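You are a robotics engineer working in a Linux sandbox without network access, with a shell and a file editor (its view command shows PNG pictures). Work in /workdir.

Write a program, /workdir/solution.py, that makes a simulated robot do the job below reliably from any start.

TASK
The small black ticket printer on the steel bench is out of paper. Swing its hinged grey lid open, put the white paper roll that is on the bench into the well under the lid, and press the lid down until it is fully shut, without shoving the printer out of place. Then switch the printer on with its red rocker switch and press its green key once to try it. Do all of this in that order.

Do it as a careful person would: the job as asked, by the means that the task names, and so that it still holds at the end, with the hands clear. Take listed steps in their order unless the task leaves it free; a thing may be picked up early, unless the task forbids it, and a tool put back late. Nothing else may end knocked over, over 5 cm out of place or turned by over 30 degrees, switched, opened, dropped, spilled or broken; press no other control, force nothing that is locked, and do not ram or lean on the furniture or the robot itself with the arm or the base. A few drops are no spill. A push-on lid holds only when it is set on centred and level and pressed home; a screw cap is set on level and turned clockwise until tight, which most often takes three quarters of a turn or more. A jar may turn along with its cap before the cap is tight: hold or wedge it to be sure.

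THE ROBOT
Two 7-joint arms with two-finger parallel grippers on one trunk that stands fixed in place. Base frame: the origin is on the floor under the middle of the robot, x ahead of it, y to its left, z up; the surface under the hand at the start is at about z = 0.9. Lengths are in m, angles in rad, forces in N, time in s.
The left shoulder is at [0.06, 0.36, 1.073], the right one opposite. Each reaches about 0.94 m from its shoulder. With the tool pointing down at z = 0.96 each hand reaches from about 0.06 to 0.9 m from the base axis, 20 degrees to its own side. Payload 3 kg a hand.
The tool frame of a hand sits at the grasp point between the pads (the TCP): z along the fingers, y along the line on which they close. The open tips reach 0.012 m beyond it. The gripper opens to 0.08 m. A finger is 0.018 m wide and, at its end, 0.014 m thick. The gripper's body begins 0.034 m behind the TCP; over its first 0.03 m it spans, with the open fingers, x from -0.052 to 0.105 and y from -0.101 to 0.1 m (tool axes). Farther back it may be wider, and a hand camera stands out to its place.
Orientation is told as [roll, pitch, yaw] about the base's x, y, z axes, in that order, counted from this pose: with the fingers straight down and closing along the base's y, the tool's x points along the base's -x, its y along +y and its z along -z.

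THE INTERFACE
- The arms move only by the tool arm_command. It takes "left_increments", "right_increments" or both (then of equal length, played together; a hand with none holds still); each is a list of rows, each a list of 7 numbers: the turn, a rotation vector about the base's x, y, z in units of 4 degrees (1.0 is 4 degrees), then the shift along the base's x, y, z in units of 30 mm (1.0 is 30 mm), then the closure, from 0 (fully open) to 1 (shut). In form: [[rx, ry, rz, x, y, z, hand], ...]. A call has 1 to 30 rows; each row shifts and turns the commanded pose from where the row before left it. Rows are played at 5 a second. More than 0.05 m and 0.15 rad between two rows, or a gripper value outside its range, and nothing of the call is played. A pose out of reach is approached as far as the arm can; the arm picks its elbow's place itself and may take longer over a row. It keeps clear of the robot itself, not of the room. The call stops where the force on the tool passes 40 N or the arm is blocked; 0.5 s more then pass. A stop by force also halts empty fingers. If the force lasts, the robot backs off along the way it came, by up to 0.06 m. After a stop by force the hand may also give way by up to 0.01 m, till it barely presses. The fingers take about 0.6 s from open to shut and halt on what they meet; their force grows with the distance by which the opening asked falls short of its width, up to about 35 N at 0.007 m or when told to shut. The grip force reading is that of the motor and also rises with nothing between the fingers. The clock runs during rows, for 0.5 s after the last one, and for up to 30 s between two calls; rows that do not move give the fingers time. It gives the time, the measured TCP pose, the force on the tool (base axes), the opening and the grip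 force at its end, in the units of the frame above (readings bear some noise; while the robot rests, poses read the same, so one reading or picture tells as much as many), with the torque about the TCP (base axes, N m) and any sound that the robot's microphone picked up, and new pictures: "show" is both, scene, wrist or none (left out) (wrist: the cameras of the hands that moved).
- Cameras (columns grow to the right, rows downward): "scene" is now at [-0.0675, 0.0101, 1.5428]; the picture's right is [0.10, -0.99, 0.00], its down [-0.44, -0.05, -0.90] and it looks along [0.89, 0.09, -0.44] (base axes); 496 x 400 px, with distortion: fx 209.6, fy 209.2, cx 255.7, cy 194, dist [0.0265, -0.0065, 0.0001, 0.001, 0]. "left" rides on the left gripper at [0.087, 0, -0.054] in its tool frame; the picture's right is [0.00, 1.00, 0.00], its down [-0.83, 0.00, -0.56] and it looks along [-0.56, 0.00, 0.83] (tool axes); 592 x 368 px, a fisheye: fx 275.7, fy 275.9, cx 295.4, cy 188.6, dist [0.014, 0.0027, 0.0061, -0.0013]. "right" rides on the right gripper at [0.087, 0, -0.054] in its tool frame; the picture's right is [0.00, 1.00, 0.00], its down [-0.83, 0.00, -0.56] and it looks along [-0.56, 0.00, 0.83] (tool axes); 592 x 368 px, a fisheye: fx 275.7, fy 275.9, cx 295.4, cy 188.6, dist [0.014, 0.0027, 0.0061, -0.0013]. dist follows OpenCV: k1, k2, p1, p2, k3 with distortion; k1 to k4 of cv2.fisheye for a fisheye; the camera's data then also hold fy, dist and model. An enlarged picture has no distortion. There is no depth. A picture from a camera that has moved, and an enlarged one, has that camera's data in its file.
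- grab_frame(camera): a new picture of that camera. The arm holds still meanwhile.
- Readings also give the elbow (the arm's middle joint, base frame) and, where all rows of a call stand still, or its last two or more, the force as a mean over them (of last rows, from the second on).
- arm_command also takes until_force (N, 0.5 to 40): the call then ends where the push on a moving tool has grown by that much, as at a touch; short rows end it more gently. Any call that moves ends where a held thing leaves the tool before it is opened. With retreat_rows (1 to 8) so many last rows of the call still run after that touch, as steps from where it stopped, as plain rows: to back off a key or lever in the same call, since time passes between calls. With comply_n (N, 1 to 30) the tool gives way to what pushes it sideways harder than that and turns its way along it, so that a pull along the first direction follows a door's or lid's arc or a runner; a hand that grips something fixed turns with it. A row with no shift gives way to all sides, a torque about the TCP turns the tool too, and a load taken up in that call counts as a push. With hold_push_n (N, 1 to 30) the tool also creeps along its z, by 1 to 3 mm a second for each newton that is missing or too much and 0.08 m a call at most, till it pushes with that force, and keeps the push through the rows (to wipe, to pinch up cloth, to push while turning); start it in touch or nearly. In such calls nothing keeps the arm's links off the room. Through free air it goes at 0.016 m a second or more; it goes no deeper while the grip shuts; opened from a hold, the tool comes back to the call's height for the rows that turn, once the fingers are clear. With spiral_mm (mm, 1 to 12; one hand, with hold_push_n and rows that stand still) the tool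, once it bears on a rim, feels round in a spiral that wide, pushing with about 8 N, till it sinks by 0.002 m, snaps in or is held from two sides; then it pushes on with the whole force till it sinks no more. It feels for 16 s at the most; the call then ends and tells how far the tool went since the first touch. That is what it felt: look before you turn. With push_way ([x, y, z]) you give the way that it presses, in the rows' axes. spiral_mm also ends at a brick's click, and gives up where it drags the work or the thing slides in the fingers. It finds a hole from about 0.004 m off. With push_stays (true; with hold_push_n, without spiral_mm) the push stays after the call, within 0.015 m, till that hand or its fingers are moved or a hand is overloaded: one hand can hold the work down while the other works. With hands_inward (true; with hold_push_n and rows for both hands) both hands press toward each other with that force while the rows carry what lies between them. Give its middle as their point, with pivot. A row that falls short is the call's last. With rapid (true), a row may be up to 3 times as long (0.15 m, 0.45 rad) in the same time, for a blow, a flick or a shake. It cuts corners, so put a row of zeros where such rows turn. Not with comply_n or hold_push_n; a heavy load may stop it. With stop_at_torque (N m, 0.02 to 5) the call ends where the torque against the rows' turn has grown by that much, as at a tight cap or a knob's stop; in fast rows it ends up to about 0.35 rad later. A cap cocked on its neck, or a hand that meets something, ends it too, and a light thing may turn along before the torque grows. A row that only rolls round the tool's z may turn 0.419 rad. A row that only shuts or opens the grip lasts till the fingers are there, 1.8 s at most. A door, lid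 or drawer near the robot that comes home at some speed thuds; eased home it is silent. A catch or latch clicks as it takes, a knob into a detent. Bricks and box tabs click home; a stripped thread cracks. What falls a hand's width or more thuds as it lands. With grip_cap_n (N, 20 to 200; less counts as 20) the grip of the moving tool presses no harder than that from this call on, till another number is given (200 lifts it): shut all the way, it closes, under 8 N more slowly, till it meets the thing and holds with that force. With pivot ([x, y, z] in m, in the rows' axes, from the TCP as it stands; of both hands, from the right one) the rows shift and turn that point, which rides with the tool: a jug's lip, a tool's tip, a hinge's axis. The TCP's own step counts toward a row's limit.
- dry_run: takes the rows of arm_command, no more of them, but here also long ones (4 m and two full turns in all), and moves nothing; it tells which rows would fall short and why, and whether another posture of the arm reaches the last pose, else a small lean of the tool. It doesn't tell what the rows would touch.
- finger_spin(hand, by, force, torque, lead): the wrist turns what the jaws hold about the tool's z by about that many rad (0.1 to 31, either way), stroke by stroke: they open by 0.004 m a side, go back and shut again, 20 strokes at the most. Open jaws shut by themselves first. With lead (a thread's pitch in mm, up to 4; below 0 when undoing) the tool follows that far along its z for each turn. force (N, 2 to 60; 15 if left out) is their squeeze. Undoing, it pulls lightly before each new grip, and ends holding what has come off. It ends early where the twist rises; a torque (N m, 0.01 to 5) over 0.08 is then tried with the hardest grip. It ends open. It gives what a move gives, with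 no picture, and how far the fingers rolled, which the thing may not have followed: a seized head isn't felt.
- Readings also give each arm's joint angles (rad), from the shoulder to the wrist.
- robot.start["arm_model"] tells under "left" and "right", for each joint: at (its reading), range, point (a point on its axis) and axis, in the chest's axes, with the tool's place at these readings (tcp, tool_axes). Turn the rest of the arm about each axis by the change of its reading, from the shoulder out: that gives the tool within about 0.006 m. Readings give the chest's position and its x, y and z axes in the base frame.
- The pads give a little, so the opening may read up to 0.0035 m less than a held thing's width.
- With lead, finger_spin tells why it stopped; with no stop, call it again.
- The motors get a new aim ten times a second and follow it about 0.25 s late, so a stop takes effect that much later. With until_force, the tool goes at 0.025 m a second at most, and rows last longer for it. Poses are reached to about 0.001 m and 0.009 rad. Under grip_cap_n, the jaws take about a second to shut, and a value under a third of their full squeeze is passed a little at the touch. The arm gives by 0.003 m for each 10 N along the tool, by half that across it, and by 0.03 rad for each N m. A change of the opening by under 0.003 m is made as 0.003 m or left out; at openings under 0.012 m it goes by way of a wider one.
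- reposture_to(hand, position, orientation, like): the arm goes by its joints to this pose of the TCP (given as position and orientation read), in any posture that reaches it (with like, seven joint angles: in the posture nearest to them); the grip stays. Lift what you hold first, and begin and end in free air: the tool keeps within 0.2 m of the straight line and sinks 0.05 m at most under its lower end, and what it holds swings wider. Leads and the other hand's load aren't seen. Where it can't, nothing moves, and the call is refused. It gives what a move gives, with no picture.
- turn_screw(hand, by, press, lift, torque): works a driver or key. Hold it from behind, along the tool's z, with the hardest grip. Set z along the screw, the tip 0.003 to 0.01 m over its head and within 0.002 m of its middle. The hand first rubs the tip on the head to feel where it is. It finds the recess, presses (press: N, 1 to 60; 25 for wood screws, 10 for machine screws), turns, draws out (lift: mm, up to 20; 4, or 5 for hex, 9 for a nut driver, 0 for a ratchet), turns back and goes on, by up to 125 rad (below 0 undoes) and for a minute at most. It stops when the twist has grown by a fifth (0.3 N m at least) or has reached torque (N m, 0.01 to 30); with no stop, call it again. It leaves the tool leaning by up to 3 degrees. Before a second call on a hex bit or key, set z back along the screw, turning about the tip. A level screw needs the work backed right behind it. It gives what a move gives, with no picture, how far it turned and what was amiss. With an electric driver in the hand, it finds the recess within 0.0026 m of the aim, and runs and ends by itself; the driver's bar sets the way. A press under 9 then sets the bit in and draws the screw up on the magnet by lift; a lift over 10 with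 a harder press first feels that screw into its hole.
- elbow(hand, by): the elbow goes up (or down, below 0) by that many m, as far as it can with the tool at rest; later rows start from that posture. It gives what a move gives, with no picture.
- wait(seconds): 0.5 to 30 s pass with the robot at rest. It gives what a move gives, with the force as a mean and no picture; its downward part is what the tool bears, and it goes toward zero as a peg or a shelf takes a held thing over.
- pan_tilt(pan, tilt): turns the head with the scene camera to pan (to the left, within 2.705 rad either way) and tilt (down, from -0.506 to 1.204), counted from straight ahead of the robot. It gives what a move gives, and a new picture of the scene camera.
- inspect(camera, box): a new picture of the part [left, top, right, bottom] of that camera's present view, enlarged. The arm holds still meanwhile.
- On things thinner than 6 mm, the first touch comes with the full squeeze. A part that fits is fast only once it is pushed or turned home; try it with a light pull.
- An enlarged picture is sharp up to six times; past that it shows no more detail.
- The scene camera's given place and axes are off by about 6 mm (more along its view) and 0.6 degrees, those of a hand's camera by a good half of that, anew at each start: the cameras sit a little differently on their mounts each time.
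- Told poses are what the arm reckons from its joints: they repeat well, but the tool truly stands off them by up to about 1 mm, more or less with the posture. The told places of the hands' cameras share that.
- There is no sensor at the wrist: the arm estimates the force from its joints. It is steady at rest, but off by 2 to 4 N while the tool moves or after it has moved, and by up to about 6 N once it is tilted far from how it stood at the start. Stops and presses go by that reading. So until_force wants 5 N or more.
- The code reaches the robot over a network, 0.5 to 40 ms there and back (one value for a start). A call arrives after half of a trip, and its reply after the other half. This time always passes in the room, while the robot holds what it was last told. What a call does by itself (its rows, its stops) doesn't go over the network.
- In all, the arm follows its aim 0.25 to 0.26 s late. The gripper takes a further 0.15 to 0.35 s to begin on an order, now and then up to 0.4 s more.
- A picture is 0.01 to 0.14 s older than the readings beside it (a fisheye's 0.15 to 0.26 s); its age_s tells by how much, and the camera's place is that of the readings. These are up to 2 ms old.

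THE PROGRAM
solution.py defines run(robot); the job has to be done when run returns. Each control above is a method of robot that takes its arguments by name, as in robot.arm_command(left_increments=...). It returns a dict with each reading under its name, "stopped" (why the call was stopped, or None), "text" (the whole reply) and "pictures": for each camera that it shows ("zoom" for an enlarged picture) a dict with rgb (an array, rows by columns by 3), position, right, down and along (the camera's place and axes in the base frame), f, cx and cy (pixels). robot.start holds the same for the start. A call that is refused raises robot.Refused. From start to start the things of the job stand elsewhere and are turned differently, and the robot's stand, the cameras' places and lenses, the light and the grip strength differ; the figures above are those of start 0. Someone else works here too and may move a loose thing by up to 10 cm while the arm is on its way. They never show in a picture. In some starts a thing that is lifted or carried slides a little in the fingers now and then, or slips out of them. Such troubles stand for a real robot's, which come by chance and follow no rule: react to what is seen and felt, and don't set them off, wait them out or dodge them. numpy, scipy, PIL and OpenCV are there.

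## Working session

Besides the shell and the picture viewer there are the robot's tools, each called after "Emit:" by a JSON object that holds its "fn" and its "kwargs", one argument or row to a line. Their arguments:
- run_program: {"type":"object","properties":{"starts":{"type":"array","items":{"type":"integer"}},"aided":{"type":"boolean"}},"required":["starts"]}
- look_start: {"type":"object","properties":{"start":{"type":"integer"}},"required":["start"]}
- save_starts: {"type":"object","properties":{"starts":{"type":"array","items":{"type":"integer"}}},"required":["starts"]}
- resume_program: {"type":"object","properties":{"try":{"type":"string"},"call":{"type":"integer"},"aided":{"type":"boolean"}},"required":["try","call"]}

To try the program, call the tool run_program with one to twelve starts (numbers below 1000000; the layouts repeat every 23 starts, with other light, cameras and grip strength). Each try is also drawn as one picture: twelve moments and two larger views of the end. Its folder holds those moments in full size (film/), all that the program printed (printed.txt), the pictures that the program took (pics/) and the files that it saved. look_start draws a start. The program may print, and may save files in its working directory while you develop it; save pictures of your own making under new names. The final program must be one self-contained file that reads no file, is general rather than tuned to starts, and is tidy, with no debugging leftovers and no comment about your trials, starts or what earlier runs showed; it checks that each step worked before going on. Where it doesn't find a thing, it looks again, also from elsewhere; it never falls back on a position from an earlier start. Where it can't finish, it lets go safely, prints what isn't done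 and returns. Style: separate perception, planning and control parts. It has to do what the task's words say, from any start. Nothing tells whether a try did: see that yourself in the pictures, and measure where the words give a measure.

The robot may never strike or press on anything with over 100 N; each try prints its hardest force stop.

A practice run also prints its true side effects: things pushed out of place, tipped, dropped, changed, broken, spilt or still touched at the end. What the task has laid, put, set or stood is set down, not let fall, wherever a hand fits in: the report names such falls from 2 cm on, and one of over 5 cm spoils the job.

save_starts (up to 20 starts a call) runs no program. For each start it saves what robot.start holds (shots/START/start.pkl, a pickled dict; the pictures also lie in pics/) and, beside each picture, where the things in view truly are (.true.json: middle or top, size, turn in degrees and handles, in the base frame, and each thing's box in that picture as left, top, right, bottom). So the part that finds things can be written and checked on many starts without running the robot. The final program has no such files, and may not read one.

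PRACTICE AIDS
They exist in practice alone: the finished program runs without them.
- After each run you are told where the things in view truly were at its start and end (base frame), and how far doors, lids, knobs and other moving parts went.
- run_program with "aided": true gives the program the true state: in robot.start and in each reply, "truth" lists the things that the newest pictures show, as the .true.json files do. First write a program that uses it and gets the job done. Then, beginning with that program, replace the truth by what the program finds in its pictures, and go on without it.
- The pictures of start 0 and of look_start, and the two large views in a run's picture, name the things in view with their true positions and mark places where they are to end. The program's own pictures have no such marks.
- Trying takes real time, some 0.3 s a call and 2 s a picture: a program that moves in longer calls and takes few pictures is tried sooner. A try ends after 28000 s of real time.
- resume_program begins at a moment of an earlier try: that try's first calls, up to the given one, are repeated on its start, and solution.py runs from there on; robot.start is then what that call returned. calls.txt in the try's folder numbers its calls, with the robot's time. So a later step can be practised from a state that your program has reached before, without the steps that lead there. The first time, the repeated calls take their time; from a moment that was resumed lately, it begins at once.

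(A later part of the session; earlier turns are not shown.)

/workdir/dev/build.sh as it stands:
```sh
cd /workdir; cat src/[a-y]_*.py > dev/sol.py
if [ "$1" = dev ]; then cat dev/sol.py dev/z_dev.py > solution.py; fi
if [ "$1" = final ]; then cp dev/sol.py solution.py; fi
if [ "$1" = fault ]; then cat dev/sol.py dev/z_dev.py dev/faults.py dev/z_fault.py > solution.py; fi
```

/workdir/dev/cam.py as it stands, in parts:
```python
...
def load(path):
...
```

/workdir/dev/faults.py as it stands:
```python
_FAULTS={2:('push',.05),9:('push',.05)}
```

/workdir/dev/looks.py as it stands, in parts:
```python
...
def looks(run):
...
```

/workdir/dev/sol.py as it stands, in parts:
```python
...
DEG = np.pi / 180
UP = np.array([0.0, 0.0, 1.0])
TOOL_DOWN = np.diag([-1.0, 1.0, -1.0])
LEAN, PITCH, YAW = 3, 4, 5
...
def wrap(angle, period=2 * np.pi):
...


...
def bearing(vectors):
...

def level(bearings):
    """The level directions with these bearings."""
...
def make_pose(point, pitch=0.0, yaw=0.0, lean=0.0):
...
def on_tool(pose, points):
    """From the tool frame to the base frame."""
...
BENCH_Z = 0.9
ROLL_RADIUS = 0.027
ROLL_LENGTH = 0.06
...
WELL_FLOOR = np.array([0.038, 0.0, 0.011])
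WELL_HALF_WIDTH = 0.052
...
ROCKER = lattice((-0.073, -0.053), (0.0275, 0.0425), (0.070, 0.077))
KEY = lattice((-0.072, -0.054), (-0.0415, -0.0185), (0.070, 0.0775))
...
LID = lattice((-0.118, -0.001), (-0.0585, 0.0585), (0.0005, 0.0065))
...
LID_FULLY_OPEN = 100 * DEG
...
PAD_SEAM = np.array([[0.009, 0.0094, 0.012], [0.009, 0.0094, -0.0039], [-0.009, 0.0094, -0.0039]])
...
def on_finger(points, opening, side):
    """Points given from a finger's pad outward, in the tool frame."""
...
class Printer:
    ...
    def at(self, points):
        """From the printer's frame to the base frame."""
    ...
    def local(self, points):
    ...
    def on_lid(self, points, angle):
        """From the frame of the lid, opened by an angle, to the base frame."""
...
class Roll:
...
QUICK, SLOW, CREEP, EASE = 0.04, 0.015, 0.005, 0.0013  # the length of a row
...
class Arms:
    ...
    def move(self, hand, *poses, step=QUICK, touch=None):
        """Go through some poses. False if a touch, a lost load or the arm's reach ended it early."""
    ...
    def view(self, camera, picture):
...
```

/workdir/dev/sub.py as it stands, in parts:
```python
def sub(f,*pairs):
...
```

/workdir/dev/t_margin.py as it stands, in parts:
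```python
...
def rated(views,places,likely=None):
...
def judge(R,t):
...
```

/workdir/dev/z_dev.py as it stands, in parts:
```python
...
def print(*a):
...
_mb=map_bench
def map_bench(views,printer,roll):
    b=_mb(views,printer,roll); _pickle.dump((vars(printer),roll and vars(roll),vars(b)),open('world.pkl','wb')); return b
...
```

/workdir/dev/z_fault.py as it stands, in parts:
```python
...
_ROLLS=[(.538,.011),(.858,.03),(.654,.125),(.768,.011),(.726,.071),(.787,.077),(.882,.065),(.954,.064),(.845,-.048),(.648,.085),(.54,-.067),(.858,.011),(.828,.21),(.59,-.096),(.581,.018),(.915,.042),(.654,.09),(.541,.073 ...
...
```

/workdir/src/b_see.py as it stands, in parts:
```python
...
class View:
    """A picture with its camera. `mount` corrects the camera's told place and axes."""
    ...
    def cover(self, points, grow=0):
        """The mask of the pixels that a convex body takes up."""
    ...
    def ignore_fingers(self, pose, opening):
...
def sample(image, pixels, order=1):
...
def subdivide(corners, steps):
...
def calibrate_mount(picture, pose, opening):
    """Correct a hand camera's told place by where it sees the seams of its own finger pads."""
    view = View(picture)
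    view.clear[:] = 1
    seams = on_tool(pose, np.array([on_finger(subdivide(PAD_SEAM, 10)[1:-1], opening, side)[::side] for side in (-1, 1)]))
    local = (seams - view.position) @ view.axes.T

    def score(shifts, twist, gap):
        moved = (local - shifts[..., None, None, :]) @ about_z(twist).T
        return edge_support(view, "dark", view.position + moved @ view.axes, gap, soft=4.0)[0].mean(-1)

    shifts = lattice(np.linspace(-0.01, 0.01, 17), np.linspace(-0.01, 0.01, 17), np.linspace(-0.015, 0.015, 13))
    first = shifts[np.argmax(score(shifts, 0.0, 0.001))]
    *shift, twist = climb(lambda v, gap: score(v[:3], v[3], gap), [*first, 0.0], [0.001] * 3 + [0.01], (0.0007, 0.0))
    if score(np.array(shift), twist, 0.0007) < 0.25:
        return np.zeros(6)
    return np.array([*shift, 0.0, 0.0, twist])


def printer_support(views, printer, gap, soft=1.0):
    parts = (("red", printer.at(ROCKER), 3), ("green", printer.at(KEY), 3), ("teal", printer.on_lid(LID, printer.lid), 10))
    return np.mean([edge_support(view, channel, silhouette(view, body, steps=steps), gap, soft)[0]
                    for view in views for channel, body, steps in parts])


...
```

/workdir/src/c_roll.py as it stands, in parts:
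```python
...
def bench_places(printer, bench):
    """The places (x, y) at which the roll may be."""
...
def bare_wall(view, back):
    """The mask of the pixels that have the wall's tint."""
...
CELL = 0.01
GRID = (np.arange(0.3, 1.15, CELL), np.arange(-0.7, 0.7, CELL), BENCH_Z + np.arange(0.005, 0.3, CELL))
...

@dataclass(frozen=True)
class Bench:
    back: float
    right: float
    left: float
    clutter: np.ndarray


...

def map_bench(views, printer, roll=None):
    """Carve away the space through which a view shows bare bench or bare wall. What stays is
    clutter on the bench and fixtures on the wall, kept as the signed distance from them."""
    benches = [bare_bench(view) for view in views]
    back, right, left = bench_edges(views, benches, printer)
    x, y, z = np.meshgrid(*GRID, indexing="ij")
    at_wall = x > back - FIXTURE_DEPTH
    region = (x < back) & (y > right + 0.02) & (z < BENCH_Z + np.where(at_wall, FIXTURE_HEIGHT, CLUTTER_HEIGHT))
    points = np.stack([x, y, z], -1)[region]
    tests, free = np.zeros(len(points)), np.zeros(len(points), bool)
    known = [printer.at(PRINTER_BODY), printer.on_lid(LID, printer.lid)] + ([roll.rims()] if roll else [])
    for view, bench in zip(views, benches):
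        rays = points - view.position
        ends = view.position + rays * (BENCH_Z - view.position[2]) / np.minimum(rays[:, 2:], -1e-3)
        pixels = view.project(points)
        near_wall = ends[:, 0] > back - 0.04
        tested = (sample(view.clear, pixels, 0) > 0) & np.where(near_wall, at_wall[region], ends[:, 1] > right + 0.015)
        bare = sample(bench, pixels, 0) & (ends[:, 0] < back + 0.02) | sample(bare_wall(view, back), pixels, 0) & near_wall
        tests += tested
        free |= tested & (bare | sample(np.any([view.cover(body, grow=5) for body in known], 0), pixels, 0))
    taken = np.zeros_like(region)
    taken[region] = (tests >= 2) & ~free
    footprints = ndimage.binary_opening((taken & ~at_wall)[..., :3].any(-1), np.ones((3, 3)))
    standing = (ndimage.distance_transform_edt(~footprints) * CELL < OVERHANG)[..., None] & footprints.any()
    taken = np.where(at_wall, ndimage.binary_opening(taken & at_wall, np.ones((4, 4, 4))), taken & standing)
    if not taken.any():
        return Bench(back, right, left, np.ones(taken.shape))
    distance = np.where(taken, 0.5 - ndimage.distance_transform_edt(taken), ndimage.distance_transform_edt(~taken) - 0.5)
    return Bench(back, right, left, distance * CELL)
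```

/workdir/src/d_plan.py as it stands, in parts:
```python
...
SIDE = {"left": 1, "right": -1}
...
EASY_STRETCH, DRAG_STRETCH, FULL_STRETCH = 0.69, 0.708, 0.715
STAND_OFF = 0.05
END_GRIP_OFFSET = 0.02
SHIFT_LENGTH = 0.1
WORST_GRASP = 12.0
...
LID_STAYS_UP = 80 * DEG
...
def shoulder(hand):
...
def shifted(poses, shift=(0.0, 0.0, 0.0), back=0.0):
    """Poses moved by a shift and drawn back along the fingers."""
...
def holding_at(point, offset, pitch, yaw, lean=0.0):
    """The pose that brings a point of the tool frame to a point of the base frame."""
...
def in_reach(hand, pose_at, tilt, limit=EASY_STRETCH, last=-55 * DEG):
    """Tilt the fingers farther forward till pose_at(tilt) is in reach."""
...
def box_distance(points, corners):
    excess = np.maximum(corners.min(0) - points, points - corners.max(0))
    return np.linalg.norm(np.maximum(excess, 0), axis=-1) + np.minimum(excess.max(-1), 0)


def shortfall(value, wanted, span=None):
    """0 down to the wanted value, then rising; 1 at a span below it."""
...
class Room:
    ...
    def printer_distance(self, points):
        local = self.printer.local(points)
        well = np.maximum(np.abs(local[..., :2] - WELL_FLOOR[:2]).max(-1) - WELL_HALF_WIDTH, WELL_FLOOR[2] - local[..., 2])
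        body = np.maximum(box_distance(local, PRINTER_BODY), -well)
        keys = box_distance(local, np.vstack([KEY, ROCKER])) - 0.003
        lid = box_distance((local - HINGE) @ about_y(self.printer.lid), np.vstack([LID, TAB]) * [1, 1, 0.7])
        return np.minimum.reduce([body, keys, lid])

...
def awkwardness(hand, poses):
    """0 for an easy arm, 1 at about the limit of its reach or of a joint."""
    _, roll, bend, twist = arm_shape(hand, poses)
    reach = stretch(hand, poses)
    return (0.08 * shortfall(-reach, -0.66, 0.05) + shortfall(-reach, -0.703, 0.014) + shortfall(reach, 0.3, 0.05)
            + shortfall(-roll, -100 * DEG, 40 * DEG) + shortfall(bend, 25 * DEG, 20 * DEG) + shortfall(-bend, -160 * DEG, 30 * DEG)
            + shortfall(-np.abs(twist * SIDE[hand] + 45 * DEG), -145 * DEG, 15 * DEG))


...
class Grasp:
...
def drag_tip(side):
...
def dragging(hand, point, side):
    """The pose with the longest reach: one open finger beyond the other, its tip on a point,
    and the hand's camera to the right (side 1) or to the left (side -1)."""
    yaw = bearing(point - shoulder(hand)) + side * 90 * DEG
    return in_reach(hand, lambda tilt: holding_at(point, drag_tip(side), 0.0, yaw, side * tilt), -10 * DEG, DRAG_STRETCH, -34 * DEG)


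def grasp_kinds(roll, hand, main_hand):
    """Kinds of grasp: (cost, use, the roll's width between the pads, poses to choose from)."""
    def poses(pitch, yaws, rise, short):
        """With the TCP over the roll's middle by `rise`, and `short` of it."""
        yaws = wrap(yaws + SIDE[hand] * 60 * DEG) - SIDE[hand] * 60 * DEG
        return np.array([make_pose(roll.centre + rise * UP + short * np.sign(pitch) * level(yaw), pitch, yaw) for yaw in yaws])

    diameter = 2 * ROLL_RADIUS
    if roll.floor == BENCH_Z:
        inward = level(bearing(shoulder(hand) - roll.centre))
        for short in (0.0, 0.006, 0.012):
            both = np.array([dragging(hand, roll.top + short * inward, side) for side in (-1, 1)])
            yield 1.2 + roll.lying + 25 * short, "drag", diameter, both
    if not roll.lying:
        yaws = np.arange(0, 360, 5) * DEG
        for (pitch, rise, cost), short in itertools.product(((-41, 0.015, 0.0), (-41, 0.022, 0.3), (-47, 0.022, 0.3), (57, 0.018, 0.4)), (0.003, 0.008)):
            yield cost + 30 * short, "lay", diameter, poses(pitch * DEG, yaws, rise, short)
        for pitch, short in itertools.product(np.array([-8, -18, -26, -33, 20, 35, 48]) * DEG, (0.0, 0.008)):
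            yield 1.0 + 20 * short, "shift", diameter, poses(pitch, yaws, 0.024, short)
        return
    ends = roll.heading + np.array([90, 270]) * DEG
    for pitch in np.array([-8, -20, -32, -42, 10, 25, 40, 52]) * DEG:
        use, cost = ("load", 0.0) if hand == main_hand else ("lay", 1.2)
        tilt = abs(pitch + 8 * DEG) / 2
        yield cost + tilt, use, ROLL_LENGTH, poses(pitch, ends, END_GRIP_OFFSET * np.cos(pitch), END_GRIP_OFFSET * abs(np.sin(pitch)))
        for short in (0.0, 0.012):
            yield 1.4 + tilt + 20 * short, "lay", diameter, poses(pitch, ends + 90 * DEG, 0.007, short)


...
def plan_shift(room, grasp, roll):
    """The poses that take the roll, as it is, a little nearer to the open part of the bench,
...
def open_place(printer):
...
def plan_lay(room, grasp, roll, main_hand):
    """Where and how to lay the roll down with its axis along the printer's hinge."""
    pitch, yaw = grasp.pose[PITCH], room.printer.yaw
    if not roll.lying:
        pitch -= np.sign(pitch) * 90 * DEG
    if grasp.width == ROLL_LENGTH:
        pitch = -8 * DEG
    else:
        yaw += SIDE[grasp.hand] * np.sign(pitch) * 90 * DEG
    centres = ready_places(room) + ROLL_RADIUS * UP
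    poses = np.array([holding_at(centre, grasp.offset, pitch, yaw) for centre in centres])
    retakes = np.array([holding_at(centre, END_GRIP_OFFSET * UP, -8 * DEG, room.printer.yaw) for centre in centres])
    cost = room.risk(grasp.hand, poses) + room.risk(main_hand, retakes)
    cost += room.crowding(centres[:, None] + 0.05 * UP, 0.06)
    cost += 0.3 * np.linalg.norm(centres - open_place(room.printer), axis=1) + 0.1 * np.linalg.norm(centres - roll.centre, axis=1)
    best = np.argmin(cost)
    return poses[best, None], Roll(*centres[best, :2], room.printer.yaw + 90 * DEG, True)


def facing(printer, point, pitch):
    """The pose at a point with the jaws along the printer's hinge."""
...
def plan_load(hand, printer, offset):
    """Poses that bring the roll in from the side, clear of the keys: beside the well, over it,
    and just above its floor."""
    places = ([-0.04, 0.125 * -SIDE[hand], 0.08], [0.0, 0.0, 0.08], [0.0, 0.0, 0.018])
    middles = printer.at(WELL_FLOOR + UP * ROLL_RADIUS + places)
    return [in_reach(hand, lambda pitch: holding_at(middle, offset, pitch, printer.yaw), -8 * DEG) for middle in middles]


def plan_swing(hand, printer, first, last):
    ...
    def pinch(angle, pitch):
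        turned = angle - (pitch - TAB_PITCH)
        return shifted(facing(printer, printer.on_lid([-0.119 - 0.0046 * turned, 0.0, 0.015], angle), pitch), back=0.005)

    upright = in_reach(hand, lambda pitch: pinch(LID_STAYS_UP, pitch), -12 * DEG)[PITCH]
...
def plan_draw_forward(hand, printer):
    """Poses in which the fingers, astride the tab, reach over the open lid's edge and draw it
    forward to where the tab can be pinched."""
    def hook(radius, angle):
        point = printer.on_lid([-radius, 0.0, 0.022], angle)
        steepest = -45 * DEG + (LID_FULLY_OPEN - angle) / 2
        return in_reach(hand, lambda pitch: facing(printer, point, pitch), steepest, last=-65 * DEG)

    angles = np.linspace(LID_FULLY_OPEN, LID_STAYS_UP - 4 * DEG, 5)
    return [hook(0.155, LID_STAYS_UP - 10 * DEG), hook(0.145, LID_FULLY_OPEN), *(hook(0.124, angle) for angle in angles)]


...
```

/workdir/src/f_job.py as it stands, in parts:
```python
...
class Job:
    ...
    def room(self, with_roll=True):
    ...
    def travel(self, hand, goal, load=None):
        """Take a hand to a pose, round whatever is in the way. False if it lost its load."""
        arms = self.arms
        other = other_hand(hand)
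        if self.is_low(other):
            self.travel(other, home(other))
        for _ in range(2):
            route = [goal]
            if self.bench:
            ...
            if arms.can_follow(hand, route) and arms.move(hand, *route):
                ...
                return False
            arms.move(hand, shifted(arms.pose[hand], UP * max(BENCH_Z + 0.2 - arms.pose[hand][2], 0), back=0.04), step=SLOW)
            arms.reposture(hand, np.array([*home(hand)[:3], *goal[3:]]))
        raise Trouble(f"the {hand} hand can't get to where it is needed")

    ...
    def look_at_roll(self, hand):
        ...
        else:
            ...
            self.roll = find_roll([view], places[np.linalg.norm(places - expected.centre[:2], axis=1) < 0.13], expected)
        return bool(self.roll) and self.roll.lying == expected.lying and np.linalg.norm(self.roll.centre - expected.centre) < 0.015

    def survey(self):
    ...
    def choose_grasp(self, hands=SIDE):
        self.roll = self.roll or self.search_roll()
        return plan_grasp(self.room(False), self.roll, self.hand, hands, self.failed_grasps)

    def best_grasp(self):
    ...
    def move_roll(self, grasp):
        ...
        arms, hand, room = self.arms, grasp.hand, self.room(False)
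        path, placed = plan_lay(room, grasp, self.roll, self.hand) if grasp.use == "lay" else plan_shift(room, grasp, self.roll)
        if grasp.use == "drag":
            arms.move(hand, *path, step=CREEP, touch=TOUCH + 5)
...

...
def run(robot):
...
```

```bash
cd /workdir && python - <<'E'
import sys; sys.path.insert(0,'dev')
from sub import sub, between
sub('b_see.py',
("""    seams = on_tool(pose, np.array([on_finger(subdivide(PAD_SEAM, 10)[1:-1], opening, side)[::side] for side in (-1, 1)]))
""","""    seam = subdivide(PAD_SEAM, 10)[1:-1]
    seams = on_tool(pose, np.array([on_finger(seam, opening, side)[::side] for side in (-1, 1)]))
"""),
("""    parts = (("red", printer.at(ROCKER), 3), ("green", printer.at(KEY), 3), ("teal", printer.on_lid(LID, printer.lid), 10))
""","""    \"\"\"How well the outlines of the rocker, the key and the lid fit the views.\"\"\"
    lid = printer.on_lid(LID, printer.lid)
    parts = (("red", printer.at(ROCKER), 3), ("green", printer.at(KEY), 3), ("teal", lid, 10))
"""))
sub('c_roll.py',
("""        bare = sample(bench, pixels, 0) & (ends[:, 0] < back + 0.02) | sample(bare_wall(view, back), pixels, 0) & near_wall
        tests += tested
        free |= tested & (bare | sample(np.any([view.cover(body, grow=5) for body in known], 0), pixels, 0))
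""","""        shows_bench = sample(bench, pixels, 0) & (ends[:, 0] < back + 0.02)
        shows_wall = sample(bare_wall(view, back), pixels, 0) & near_wall
        shows_known = sample(np.any([view.cover(body, grow=5) for body in known], 0), pixels, 0)
        tests += tested
        free |= tested & (shows_bench | shows_wall | shows_known)
"""),
("""    if not taken.any():
        return Bench(back, right, left, np.ones(taken.shape))
    distance = np.where(taken, 0.5 - ndimage.distance_transform_edt(taken), ndimage.distance_transform_edt(~taken) - 0.5)
    return Bench(back, right, left, distance * CELL)
""","""    return Bench(back, right, left, signed_distance(taken))
"""),
("def map_bench(views",'''def signed_distance(taken):
    """For each cell, how far it lies outside those that are taken; negative inside."""
    if not taken.any():
        return np.ones(taken.shape)
    inside, outside = ndimage.distance_transform_edt(taken), ndimage.distance_transform_edt(~taken)
    return CELL * np.where(taken, 0.5 - inside, outside - 0.5)


def map_bench(views'''),
('''class Bench:
    back: float''','''class Bench:
    """The bench's edges, and for each cell of GRID the distance from what stands or hangs there."""

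    back: float'''),
('''clutter on the bench and fixtures on the wall, kept as the signed distance from them."""''','''clutter on the bench and fixtures on the wall."""'''))
sub('d_plan.py',
("""        well = np.maximum(np.abs(local[..., :2] - WELL_FLOOR[:2]).max(-1) - WELL_HALF_WIDTH, WELL_FLOOR[2] - local[..., 2])
""","""        from_floor = local - WELL_FLOOR
        well = np.maximum(np.abs(from_floor[..., :2]).max(-1) - WELL_HALF_WIDTH, -from_floor[..., 2])
"""),
("""            + shortfall(-roll, -100 * DEG, 40 * DEG) + shortfall(bend, 25 * DEG, 20 * DEG) + shortfall(-bend, -160 * DEG, 30 * DEG)
            + shortfall(-np.abs(twist * SIDE[hand] + 45 * DEG), -145 * DEG, 15 * DEG))""",
"""            + shortfall(bend, 25 * DEG, 20 * DEG) + excess(bend, 160 * DEG, 30 * DEG)
            + excess(roll, 100 * DEG, 40 * DEG) + excess(np.abs(twist * SIDE[hand] + 45 * DEG), 145 * DEG, 15 * DEG))"""),
("(0.08 * shortfall(-reach, -0.66, 0.05) + shortfall(-reach, -0.703, 0.014) +","(0.08 * excess(reach, 0.66, 0.05) + excess(reach, 0.703, 0.014) +"),
("""    excess = np.maximum(corners.min(0) - points, points - corners.max(0))
    return np.linalg.norm(np.maximum(excess, 0), axis=-1) + np.minimum(excess.max(-1), 0)
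""","""    beyond = np.maximum(corners.min(0) - points, points - corners.max(0))
    return np.linalg.norm(np.maximum(beyond, 0), axis=-1) + np.minimum(beyond.max(-1), 0)
"""),
("""@dataclass(frozen=True)
class Room:""",'''def excess(value, allowed, span):
    """0 up to the allowed value, then rising; 1 at a span above it."""
    return shortfall(-value, -allowed, span)


@dataclass(frozen=True)
class Room:'''),
("""    yaw = bearing(point - shoulder(hand)) + side * 90 * DEG
    return in_reach(hand, lambda tilt: holding_at(point, drag_tip(side), 0.0, yaw, side * tilt), -10 * DEG, DRAG_STRETCH, -34 * DEG)
""","""    def leaning(tilt):
        return holding_at(point, drag_tip(side), 0.0, bearing(point - shoulder(hand)) + side * 90 * DEG, side * tilt)

    return in_reach(hand, leaning, -10 * DEG, DRAG_STRETCH, last=-34 * DEG)
"""),
("""        return np.array([make_pose(roll.centre + rise * UP + short * np.sign(pitch) * level(yaw), pitch, yaw) for yaw in yaws])
""","""        points = roll.centre + rise * UP + short * np.sign(pitch) * level(yaws)
        return np.array([make_pose(point, pitch, yaw) for point, yaw in zip(points, yaws)])
"""),
("""        for (pitch, rise, cost), short in itertools.product(((-41, 0.015, 0.0), (-41, 0.022, 0.3), (-47, 0.022, 0.3), (57, 0.018, 0.4)), (0.003, 0.008)):
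""","""        slants = ((-41, 0.015, 0.0), (-41, 0.022, 0.3), (-47, 0.022, 0.3), (57, 0.018, 0.4))
        for (pitch, rise, cost), short in itertools.product(slants, (0.003, 0.008)):
"""),
("""        yield cost + tilt, use, ROLL_LENGTH, poses(pitch, ends, END_GRIP_OFFSET * np.cos(pitch), END_GRIP_OFFSET * abs(np.sin(pitch)))
""","""        rise, short = END_GRIP_OFFSET * np.cos(pitch), END_GRIP_OFFSET * abs(np.sin(pitch))
        yield cost + tilt, use, ROLL_LENGTH, poses(pitch, ends, rise, short)
"""),
("""    cost += 0.3 * np.linalg.norm(centres - open_place(room.printer), axis=1) + 0.1 * np.linalg.norm(centres - roll.centre, axis=1)
""","""    cost += 0.3 * np.linalg.norm(centres - open_place(room.printer), axis=1)
    cost += 0.1 * np.linalg.norm(centres - roll.centre, axis=1)
"""),
("""    places = ([-0.04, 0.125 * -SIDE[hand], 0.08], [0.0, 0.0, 0.08], [0.0, 0.0, 0.018])
    middles = printer.at(WELL_FLOOR + UP * ROLL_RADIUS + places)
    return [in_reach(hand, lambda pitch: holding_at(middle, offset, pitch, printer.yaw), -8 * DEG) for middle in middles]
""","""    def holding(place):
        middle = printer.at(WELL_FLOOR + UP * ROLL_RADIUS + place)
        return in_reach(hand, lambda pitch: holding_at(middle, offset, pitch, printer.yaw), END_GRIP_PITCH)

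    return [holding([-0.04, 0.125 * -SIDE[hand], 0.08]), holding(0.08 * UP), holding(0.018 * UP)]
"""),
("END_GRIP_OFFSET = 0.02\n","END_GRIP_OFFSET, END_GRIP_PITCH = 0.02, -8 * DEG\n"),
("tilt = abs(pitch + 8 * DEG) / 2","tilt = abs(pitch - END_GRIP_PITCH) / 2"),
("        pitch = -8 * DEG\n","        pitch = END_GRIP_PITCH\n"),
("""    retakes = np.array([holding_at(centre, END_GRIP_OFFSET * UP, -8 * DEG, room.printer.yaw) for centre in centres])
""","""    retakes = np.array([holding_at(centre, END_GRIP_OFFSET * UP, END_GRIP_PITCH, hinge_yaw) for centre in centres])
"""),
("""    pitch, yaw = grasp.pose[PITCH], room.printer.yaw
""","""    pitch, yaw = grasp.pose[PITCH], room.printer.yaw
"""),
("END_GRIP_PITCH, hinge_yaw) for centre in centres])","END_GRIP_PITCH, room.printer.yaw) for centre in centres])"),
("""    retakes = np.array([holding_at(centre, END_GRIP_OFFSET * UP, END_GRIP_PITCH, room.printer.yaw) for centre in centres])
""","""    retakes = shifted(np.array([facing(room.printer, at, END_GRIP_PITCH) for at in centres]), back=END_GRIP_OFFSET)
"""),
("""        return shifted(facing(printer, printer.on_lid([-0.119 - 0.0046 * turned, 0.0, 0.015], angle), pitch), back=0.005)
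""","""        point = printer.on_lid([-0.119 - 0.0046 * turned, 0.0, 0.015], angle)
        return shifted(facing(printer, point, pitch), back=0.005)
"""),
("""    angles = np.linspace(LID_FULLY_OPEN, LID_STAYS_UP - 4 * DEG, 5)
    return [hook(0.155, LID_STAYS_UP - 10 * DEG), hook(0.145, LID_FULLY_OPEN), *(hook(0.124, angle) for angle in angles)]
""","""    draw = [hook(0.124, angle) for angle in np.linspace(LID_FULLY_OPEN, LID_STAYS_UP - 4 * DEG, 5)]
    return [hook(0.155, LID_STAYS_UP - 10 * DEG), hook(0.145, LID_FULLY_OPEN), *draw]
"""))
sub('f_job.py',
("""            arms.move(hand, shifted(arms.pose[hand], UP * max(BENCH_Z + 0.2 - arms.pose[hand][2], 0), back=0.04), step=SLOW)
""","""            rise = max(BENCH_Z + 0.2 - arms.pose[hand][2], 0)
            arms.move(hand, shifted(arms.pose[hand], rise * UP, back=0.04), step=SLOW)
"""),
("""        return bool(self.roll) and self.roll.lying == expected.lying and np.linalg.norm(self.roll.centre - expected.centre) < 0.015
""","""        if not self.roll or self.roll.lying != expected.lying:
            return False
        return np.linalg.norm(self.roll.centre - expected.centre) < 0.015
"""),
("""        path, placed = plan_lay(room, grasp, self.roll, self.hand) if grasp.use == "lay" else plan_shift(room, grasp, self.roll)
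""","""        if grasp.use == "lay":
            path, placed = plan_lay(room, grasp, self.roll, self.hand)
        else:
            path, placed = plan_shift(room, grasp, self.roll)
"""),
("""        roll = self.roll
        return roll.floor > BENCH_Z and roll.lying and abs(wrap(roll.heading - self.printer.yaw - 90 * DEG, np.pi)) < 20 * DEG
""","""        askew = abs(wrap(self.roll.heading - self.printer.yaw - 90 * DEG, np.pi))
        return self.roll.floor > BENCH_Z and self.roll.lying and askew < 20 * DEG
"""))
E
sed -i 's/^def map_bench(views,printer,roll):/def map_bench(views,printer,roll=None):/' dev/z_dev.py
bash dev/build.sh dev; awk 'length>120{print FILENAME":"FNR": "$0}' src/*.py
cd dev; cat > t_survey.py <<'E'
from t_margin import *
def surv(run):
    R='/workdir/runs/'+run; L=looks(run); txt=open(R+'/log.txt').read()
    V=[]
    for h in('left','right'):
        pic=load(R+'/pics/000_%s.png'%h); V.append(pic)
    d=L[min(L)]; n=int(os.path.basename(d['png'])[:3]); sc=View(load(R+'/pics/%03d_scene.png'%(n+1)))
    views=[]
    for h,pic in zip(('left','right'),V):
        m=[x['mount'] for x in L.values() if x['png'].endswith(h+'.png')][0]; v=View(pic,m)
        ax=np.array([pic['right'],pic['down'],pic['along']]); T=ax.T@np.array([[0,1,0],[-.83,0,-.56],[-.56,0,.83]]); T=Rotation.from_matrix(T).as_matrix()
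        pose=np.r_[np.array(pic['position'])-T@[.087,0,-.054],Rotation.from_matrix(T@TOOL_DOWN).as_euler('xyz')]; v.ignore_fingers(pose,.08); views.append(v)
    views+=[d['view'],sc]
    m=re.search(r'find_printer Printer\((\S+) (\S+) yaw (\S+)',txt); P=Printer(float(m[1]),float(m[2]),float(m[3])*DEG)
    c=_ROLLS[int(run.split('start')[1])%23]; t0=time.time(); b=map_bench(views,P); t1=time.time()
    Rr=rated(views,bench_places(P,b)); far=max([(s,r) for s,r in Rr if np.hypot(r.x-c[0],r.y-c[1])>.06],key=lambda a:a[0])[1]
    return (run,b.right,*judge(Rr,Roll(*c)),far.x,far.y,t1-t0,time.time()-t1)
exec(open('z_fault.py').read().split('\n')[3])
if __name__=='__main__':
    out=Pool(2).map(surv,[r for r in sorted(os.listdir('/workdir/runs')) if r[:3] in('017','018','019')])
    for o in sorted(out,key=lambda o:o[2]-max(o[3:5]))[:8]+[o for o in out if o[1]<-.45]: print('%s right %.2f good %.2f near %.2f far %.2f at %.2f %.2f t %.1f %.1f'%o)
    print(np.percentile([o[2:5] for o in out],[0,50,100],axis=0).round(2).tolist())
E
OMP_NUM_THREADS=1 python t_survey.py
```

```text
018_start467 right -0.34 good 1.07 near 0.92 far 0.58 at 0.98 0.25 t 0.2 2.2
018_start203 right -0.38 good 1.13 near 0.96 far 0.54 at 0.76 0.47 t 0.2 2.7
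017_start11 right -0.34 good 1.04 near 0.82 far 0.59 at 0.72 0.52 t 0.2 2.4
019_start5167 right -0.33 good 1.16 near 0.93 far 0.60 at 0.73 0.52 t 0.2 2.3
018_start999998 right -0.38 good 1.19 near 0.94 far 0.67 at 0.98 0.19 t 0.2 2.4
017_start1 right -0.33 good 1.21 near 0.96 far 0.86 at 0.91 0.48 t 0.2 2.3
017_start18 right -0.39 good 1.23 near 0.97 far 0.63 at 0.98 0.19 t 0.2 2.5
018_start5555 right -0.33 good 1.20 near 0.93 far 0.56 at 0.72 0.52 t 0.2 2.4
018_start800019 right -0.60 good 1.23 near 0.72 far 0.56 at 0.71 0.47 t 0.2 3.1
[[1.04, 0.72, 0.38], [1.2, 0.88, 0.58], [1.23, 0.97, 0.86]]
```

```bash
cd /workdir && bash dev/build.sh final && wc solution.py && sed -n 1,420p solution.py
```

```text
 1409  7323 63860 solution.py
"""Load the paper roll into the ticket printer, switch the printer on and print one ticket.

Lengths are in m, angles in rad. A pose of a hand is the six numbers (x, y, z, lean, pitch, yaw),
as the robot reads them. With no lean the jaws are level; at a negative pitch the fingers point
away from the hand's camera and the camera comes down.
"""

import copy
import itertools
from dataclasses import dataclass, replace

import cv2
import numpy as np
from scipy import ndimage, optimize
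from scipy.spatial.transform import Rotation

# ======================================================================================
# Geometry and dimensions
# ======================================================================================

DEG = np.pi / 180
UP = np.array([0.0, 0.0, 1.0])
TOOL_DOWN = np.diag([-1.0, 1.0, -1.0])
LEAN, PITCH, YAW = 3, 4, 5


def unit(vectors):
    return vectors / np.maximum(np.linalg.norm(vectors, axis=-1, keepdims=True), 1e-9)


def wrap(angle, period=2 * np.pi):
    return (angle + period / 2) % period - period / 2


def about_y(angle):
    return Rotation.from_rotvec(np.multiply.outer(angle, [0.0, 1.0, 0.0])).as_matrix()


def about_z(angle):
    return Rotation.from_rotvec(np.multiply.outer(angle, UP)).as_matrix()


def bearing(vectors):
    return np.arctan2(vectors[..., 1], vectors[..., 0])


def level(bearings):
    """The level directions with these bearings."""
    return np.stack([np.cos(bearings), np.sin(bearings), 0 * bearings], -1)


def make_pose(point, pitch=0.0, yaw=0.0, lean=0.0):
    return np.array([*point, lean, pitch, yaw])


def tool_axes(poses):
    """The tool's axes, as columns, for one pose or a row of poses."""
    return Rotation.from_euler("xyz", poses[..., 3:]).as_matrix() @ TOOL_DOWN


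def on_tool(pose, points):
    """From the tool frame to the base frame."""
    return pose[:3] + points @ tool_axes(pose).T


def lattice(*values):
    """Every combination of the given values, one to a row."""
    return np.stack(np.meshgrid(*values, indexing="ij"), -1).reshape(-1, len(values))


BENCH_Z = 0.9
ROLL_RADIUS = 0.027
ROLL_LENGTH = 0.06

# The printer's frame lies on the bench under its middle: x from the keys to the hinge, z up.
PRINTER_BODY = lattice((-0.098, 0.100), (-0.06, 0.06), (0.0, 0.074))
WELL_FLOOR = np.array([0.038, 0.0, 0.011])
WELL_HALF_WIDTH = 0.052
HINGE = np.array([0.100, 0.0, 0.075])
ROCKER = lattice((-0.073, -0.053), (0.0275, 0.0425), (0.070, 0.077))
KEY = lattice((-0.072, -0.054), (-0.0415, -0.0185), (0.070, 0.0775))
DISPLAY = lattice((-0.096, -0.092), (-0.028, 0.028), (0.048, 0.060))
TICKET = lattice((-0.14, -0.105), (-0.026, 0.026), (0.001,))

# The lid's frame lies on the hinge and turns with the lid.
LID = lattice((-0.118, -0.001), (-0.0585, 0.0585), (0.0005, 0.0065))
TAB = lattice((-0.127, -0.111), (-0.022, 0.022), (0.005, 0.021))
TAB_WIDTH = 0.044
LID_FULLY_OPEN = 100 * DEG

# The gripper, in its tool frame.
JAWS_OPEN = 0.08
PAD_SEAM = np.array([[0.009, 0.0094, 0.012], [0.009, 0.0094, -0.0039], [-0.009, 0.0094, -0.0039]])
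FINGERTIP = lattice((-0.009, 0.009), (0.0, 0.014), (-0.006, 0.011))
FINGER_ROOT = lattice((-0.011, 0.011), (0.004, 0.026), (-0.026,))


def on_finger(points, opening, side):
    """Points given from a finger's pad outward, in the tool frame."""
    return (points + [0.0, opening / 2, 0.0]) * [1.0, side, 1.0]


@dataclass(frozen=True)
class Printer:
    x: float
    y: float
    yaw: float
    lid: float = 0.0

    def at(self, points):
        """From the printer's frame to the base frame."""
        return np.asarray(points) @ about_z(self.yaw).T + [self.x, self.y, BENCH_Z]

    def local(self, points):
        return (points - [self.x, self.y, BENCH_Z]) @ about_z(self.yaw)

    def on_lid(self, points, angle):
        """From the frame of the lid, opened by an angle, to the base frame."""
        return self.at(HINGE + np.asarray(points) @ about_y(angle).T)


@dataclass(frozen=True)
class Roll:
    x: float
    y: float
    heading: float = 0.0
    lying: bool = False
    floor: float = BENCH_Z

    @property
    def centre(self):
        return np.array([self.x, self.y, self.floor + (ROLL_RADIUS if self.lying else ROLL_LENGTH / 2)])

    @property
    def top(self):
        return self.centre + (self.centre[2] - self.floor) * UP

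    def rims(self, count=24):
        """Points round both ends."""
        ring = ROLL_RADIUS * level(np.linspace(0, 2 * np.pi, count, endpoint=False))
        points = np.vstack([ring - UP * ROLL_LENGTH / 2, ring + UP * ROLL_LENGTH / 2])
        if self.lying:
            points = points @ (about_z(self.heading) @ about_y(np.pi / 2)).T
        return points + self.centre


# ======================================================================================
# Perception
# ======================================================================================

FISHEYE_LIMIT = 62 * DEG
PALM_LIMIT = 31 * DEG
EDGE_STEP = {"dark": 30.0, "white": 20.0, "red": 20.0, "green": 15.0, "teal": 6.0, "any": 14.0}


class View:
    """A picture with its camera. `mount` corrects the camera's told place and axes."""

    def __init__(self, picture, mount=np.zeros(6)):
        told = np.array([picture["right"], picture["down"], picture["along"]], float)
        self.position = np.asarray(picture["position"]) + mount[:3] @ told
        self.axes = Rotation.from_rotvec(mount[3:]).as_matrix() @ told
        self.fisheye = picture.get("model") == "fisheye"
        self.focal = np.array([picture["f"], picture.get("fy", picture["f"])])
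        self.middle = np.array([picture["cx"], picture["cy"]])
        self.dist = np.asarray(picture.get("dist", np.zeros(5)), float)
        self.rgb = cv2.GaussianBlur(picture["rgb"].astype(np.float32), (0, 0), 0.8)
        red, green, blue = np.moveaxis(self.rgb, -1, 0)
        self.channels = {
            "dark": -self.rgb.mean(-1),
            "white": self.rgb.min(-1),
            "red": red - np.maximum(green, blue),
            "green": green - np.maximum(red, blue),
            "teal": (green + blue) / 2 - red,
        }
        self.clear = np.ones(red.shape, np.uint8)
        if self.fisheye:
            rows, columns = np.indices(red.shape)
            across, down = np.moveaxis((np.dstack([columns, rows]) - self.middle) / self.focal, -1, 0)
            self.clear[(np.hypot(across, down) > FISHEYE_LIMIT) | (down > PALM_LIMIT)] = 0

    def project(self, points):
        x, y, z = np.moveaxis((points - self.position) @ self.axes.T, -1, 0)
        k = self.dist
        if self.fisheye:
            radius = np.maximum(np.hypot(x, y), 1e-9)
            angle = np.minimum(np.arctan2(radius, z), 1.5)
            scale = angle * np.polyval([k[3], k[2], k[1], k[0], 1.0], angle**2) / radius
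            flat = np.stack([x * scale, y * scale], -1)
        else:
            x, y = (np.clip(v / np.maximum(z, 1e-6), -1.8, 1.8) for v in (x, y))
            square = x * x + y * y
            scale = np.polyval([k[4], k[1], k[0], 1.0], square)
            flat = np.stack([x * scale + 2 * k[2] * x * y + k[3] * (square + 2 * x * x),
                             y * scale + 2 * k[3] * x * y + k[2] * (square + 2 * y * y)], -1)
        return flat * self.focal + self.middle

    def on_level(self, pixels, height):
        """Where the rays through some pixels meet a level plane."""
        lens = np.array([[self.focal[0], 0, self.middle[0]], [0, self.focal[1], self.middle[1]], [0, 0, 1]])
        straighten = cv2.fisheye.undistortPoints if self.fisheye else cv2.undistortPoints
        flat = straighten(np.reshape(pixels, (-1, 1, 2)).astype(float), lens, self.dist).reshape(-1, 2)
        rays = np.column_stack([flat, np.ones(len(flat))]) @ self.axes
        return self.position + rays * (height - self.position[2]) / np.minimum(rays[:, 2:], -1e-3)

    def cover(self, points, grow=0):
        """The mask of the pixels that a convex body takes up."""
        mask = np.zeros_like(self.clear)
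        hull = cv2.convexHull(np.rint(self.project(points)).astype(np.int32))
        cv2.fillConvexPoly(mask, hull, 1)
        return cv2.dilate(mask, np.ones((2 * grow + 1,) * 2, np.uint8)) > 0

    def ignore_fingers(self, pose, opening):
        for side in (-1, 1):
            finger = on_finger(np.vstack([FINGERTIP, FINGER_ROOT]), opening, side)
            self.clear[self.cover(on_tool(pose, finger), grow=3)] = 0


def sample(image, pixels, order=1):
    return ndimage.map_coordinates(image, [pixels[..., 1], pixels[..., 0]], order=order)


def subdivide(corners, steps):
    share = np.linspace(0, 1, steps, endpoint=False)[:, None]
    points = corners[..., :-1, None, :] * (1 - share) + corners[..., 1:, None, :] * share
    return np.concatenate([points.reshape(*corners.shape[:-2], -1, 3), corners[..., -1:, :]], -2)


def silhouette(view, bodies, sides=24, steps=2):
    """The closed outline, clockwise in the picture, of convex bodies given by their corners."""
    turn = np.linspace(0, 2 * np.pi, sides + 1)
    outermost = np.argmax(view.project(bodies) @ np.array([np.cos(turn), np.sin(turn)]), -2)
    return subdivide(np.take_along_axis(bodies, outermost[..., None], -2), steps)


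def edge_support(view, channel, outline, gap=0.0, soft=1.0):
    """How well an outline parts high values inside from low ones outside (-1 to 1), and
    the share of it that is in sight. The picture is probed `gap` metres to either side.
    The channel "any" stands for a change of colour either way."""
    pixels = view.project(outline)
    middles = (pixels[..., 1:, :] + pixels[..., :-1, :]) / 2
    chords = np.diff(pixels, axis=-2)
    lengths = np.linalg.norm(chords, axis=-1)
    distance = np.linalg.norm(outline[..., 1:, :] - view.position, axis=-1, keepdims=True)
    inward = unit(chords[..., ::-1] * [-1, 1]) * np.maximum(gap * view.focal[0] / distance, 1.2)
    images = np.moveaxis(view.rgb, -1, 0) if channel == "any" else [view.channels[channel]]
    steps = [sample(image, middles + inward) - sample(image, middles - inward) for image in images]
    step = np.linalg.norm(steps, axis=0) if channel == "any" else steps[0]
    seen = lengths * sample(view.clear, middles + inward, 0) * sample(view.clear, middles - inward, 0)
    total = np.maximum(lengths.sum(-1), 1e-9)
    return (seen * np.tanh(step / (soft * EDGE_STEP[channel]))).sum(-1) / total, seen.sum(-1) / total


def climb(score, start, scale, gaps):
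    """Maximise score(values, gap), from coarse gaps to fine; `scale` is the first step."""
    values = np.array(start, float)
    for level, gap in enumerate(gaps):
        step = np.asarray(scale) / 2**level
        simplex = np.vstack([np.zeros(len(values)), np.eye(len(values))])
        found = optimize.minimize(lambda change: -score(values + change * step, gap), simplex[0], method="Nelder-Mead",
                                  options={"initial_simplex": simplex, "xatol": 0.05, "fatol": 1.0, "maxfev": 150})
        values = values + found.x * step
    return values


def calibrate_mount(picture, pose, opening):
    """Correct a hand camera's told place by where it sees the seams of its own finger pads."""
    view = View(picture)
    view.clear[:] = 1
    seam = subdivide(PAD_SEAM, 10)[1:-1]
    seams = on_tool(pose, np.array([on_finger(seam, opening, side)[::side] for side in (-1, 1)]))
    local = (seams - view.position) @ view.axes.T

    def score(shifts, twist, gap):
        moved = (local - shifts[..., None, None, :]) @ about_z(twist).T
        return edge_support(view, "dark", view.position + moved @ view.axes, gap, soft=4.0)[0].mean(-1)

    shifts = lattice(np.linspace(-0.01, 0.01, 17), np.linspace(-0.01, 0.01, 17), np.linspace(-0.015, 0.015, 13))
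    first = shifts[np.argmax(score(shifts, 0.0, 0.001))]
    *shift, twist = climb(lambda v, gap: score(v[:3], v[3], gap), [*first, 0.0], [0.001] * 3 + [0.01], (0.0007, 0.0))
    if score(np.array(shift), twist, 0.0007) < 0.25:
        return np.zeros(6)
    return np.array([*shift, 0.0, 0.0, twist])


def printer_support(views, printer, gap, soft=1.0):
    """How well the outlines of the rocker, the key and the lid fit the views."""
    lid = printer.on_lid(LID, printer.lid)
    parts = (("red", printer.at(ROCKER), 3), ("green", printer.at(KEY), 3), ("teal", lid, 10))
    return np.mean([edge_support(view, channel, silhouette(view, body, steps=steps), gap, soft)[0]
                    for view in views for channel, body, steps in parts])


def refine_printer(views, printer):
    def score(values, gap):
        return printer_support(views, Printer(*values, printer.lid), gap, soft=4.0)

    start = [printer.x, printer.y, printer.yaw]
    return Printer(*climb(score, start, [0.004, 0.004, 2 * DEG], (0.005, 0.002, 0.0)), printer.lid)


def colour_spots(view, channel, height):
    """Where the patches of a colour would be if they lay at a height."""
    mask = (view.channels[channel] > EDGE_STEP[channel]) & (view.clear > 0)
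    _, _, stats, middles = cv2.connectedComponentsWithStats(mask.astype(np.uint8))
    middles = middles[1:][stats[1:, cv2.CC_STAT_AREA] >= 6]
    return view.on_level(middles, height) if len(middles) else []


def lid_angle(views, printer):
    angles = np.arange(0, LID_FULLY_OPEN + DEG, DEG)
    lids = np.array([printer.on_lid(LID, angle) for angle in angles])
    scores = sum(edge_support(view, "teal", silhouette(view, lids, steps=10), 0.002, soft=2.0)[0] for view in views)
    return angles[np.argmax(scores)]


def find_printer(views):
    """The printer, found by its red rocker and green key side by side, or None."""
    rocker, key = ROCKER.mean(0), KEY.mean(0)
    guesses = []
    for view in views:
        spots = (colour_spots(view, channel, BENCH_Z + rocker[2]) for channel in ("red", "green"))
        for red, green in itertools.product(*spots):
            if abs(np.linalg.norm(red - green) - np.linalg.norm(rocker - key)) < 0.012:
                yaw = bearing(red - green) - np.pi / 2
                x, y, _ = (red + green) / 2 - about_z(yaw) @ (rocker + key) / 2
                guess = Printer(x, y, wrap(yaw))
                guesses.append(replace(guess, lid=lid_angle(views, guess)))
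    if not guesses:
        return None
    printer = refine_printer(views, max(guesses, key=lambda guess: printer_support(views, guess, 0.006)))
    printer = replace(printer, lid=lid_angle(views, printer))
    return printer if max(printer_support([view], printer, 0.003) for view in views) > 0.45 else None


def roll_support(view, rims, gap, soft, sides=24):
    return edge_support(view, "white", silhouette(view, rims, sides), gap, soft)


def paper_likeness(view, roll):
    """1 where the roll's place shows plain, untinted white; less for print or colour."""
    inner = roll.centre + 0.75 * (roll.rims() - roll.centre)
    colours = view.rgb[view.cover(inner) & (view.clear > 0)]
    if len(colours) < 8:
        return 0.0
    red, _, blue = np.median(colours, 0)
    white = colours.min(1)
    plain = np.mean(white > 0.35 * np.percentile(white, 90))
    return np.clip((blue / max(red, 1.0) - 0.65) / 0.15, 0, 1) * np.clip((plain - 0.5) / 0.3, 0, 1)


def core_contrast(view, roll):
    """1 where the end that faces the camera shows the roll's dark core, 0 where none shows."""
    end = min(np.split(roll.rims(), 2), key=lambda rim: np.linalg.norm(rim.mean(0) - view.position))
    middle = end.mean(0)
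    core, paper = (view.project(middle + share * (end - middle)) for share in (0.08, 0.6))
    if not sample(view.clear, core, 0).all():
        return 0.0
    core, paper = (sample(view.channels["white"], pixels) for pixels in (core, paper))
    return np.clip((1 - core.mean() / max(np.percentile(paper, 15), 1.0)) / 0.25, 0, 1)


def roll_score(views, roll):
    """How surely the roll is there (about 1 where it is), by the two views that show it best."""
    scores = []
    for view in views:
        support, seen = roll_support(view, roll.rims(), 0.002, 1.5)
        scores.append(support / max(seen, 0.7) * paper_likeness(view, roll) * (1 + 0.25 * core_contrast(view, roll)))
    best = sorted(scores)[-2:]
    return 0.7 * best[-1] + 0.3 * best[0]


def outline_shows(view, roll):
    """True if the roll's outline is there in a close view, be its ground darker or lighter."""
    support, seen = edge_support(view, "any", silhouette(view, roll.rims()), 0.003)
    return support > 0.7 * seen


def refine_roll(views, roll):
    def score(values, gap):
        rims = Roll(*values, lying=roll.lying, floor=roll.floor).rims()
        return sum(roll_support(view, rims, gap, 3.0)[0] for view in views)

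    free = 3 if roll.lying else 2
    values = climb(score, [roll.x, roll.y, roll.heading][:free], [0.005, 0.005, 15 * DEG][:free], (0.004, 0.002, 0.0))
    return Roll(*values, lying=roll.lying, floor=roll.floor)


def roll_candidates(views, places, floor):
    """Standing and lying rolls at the most promising of some places (x, y)."""
    shifts = np.column_stack([places, np.zeros(len(places))])
    light = sum(sample(view.channels["white"], view.project(shifts + UP * (floor + 0.035)))
                > np.percentile(view.channels["white"], 40) for view in views)
    shifts = shifts[light >= min(2, len(views))]
    if not len(shifts):
        return
    shapes = [Roll(0, 0, floor=floor)] + [Roll(0, 0, heading, True, floor) for heading in np.arange(6) * 30 * DEG]
    scores = np.array([sum(roll_support(view, shape.rims(12) + shifts[:, None], 0.005, 2.0, 12)[0] for view in views)
                       for shape in shapes])
    for _ in range(4):
        near = np.linalg.norm(shifts - shifts[np.argmax(scores.max(0))], axis=1) < 0.03
        local = np.where(near, scores, -np.inf)
        for kind in (0, *(1 + np.argsort(-local[1:].max(1))[:2])):
            x, y, _ = shifts[np.argmax(local[kind])]
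            yield replace(shapes[kind], x=x, y=y)
        scores[:, near] = -len(views)


def find_roll(views, places, likely=None, least=0.75):
    """The roll that fits best at one of some places or about where it is likely to be, or None."""
    guesses = [likely] if likely else []
    guesses += roll_candidates(views, places, likely.floor if likely else BENCH_Z)
    rolls = [refine_roll(views, guess) for guess in guesses]
    scores = [roll_score(views, roll) for roll in rolls]
    return rolls[np.argmax(scores)] if rolls and max(scores) >= least else None


def find_roll_in_well(view, printer):
    corners = lattice((-1, 1), (-1, 1), (0,)) * (WELL_HALF_WIDTH - 0.002)
    inside = copy.copy(view)
```

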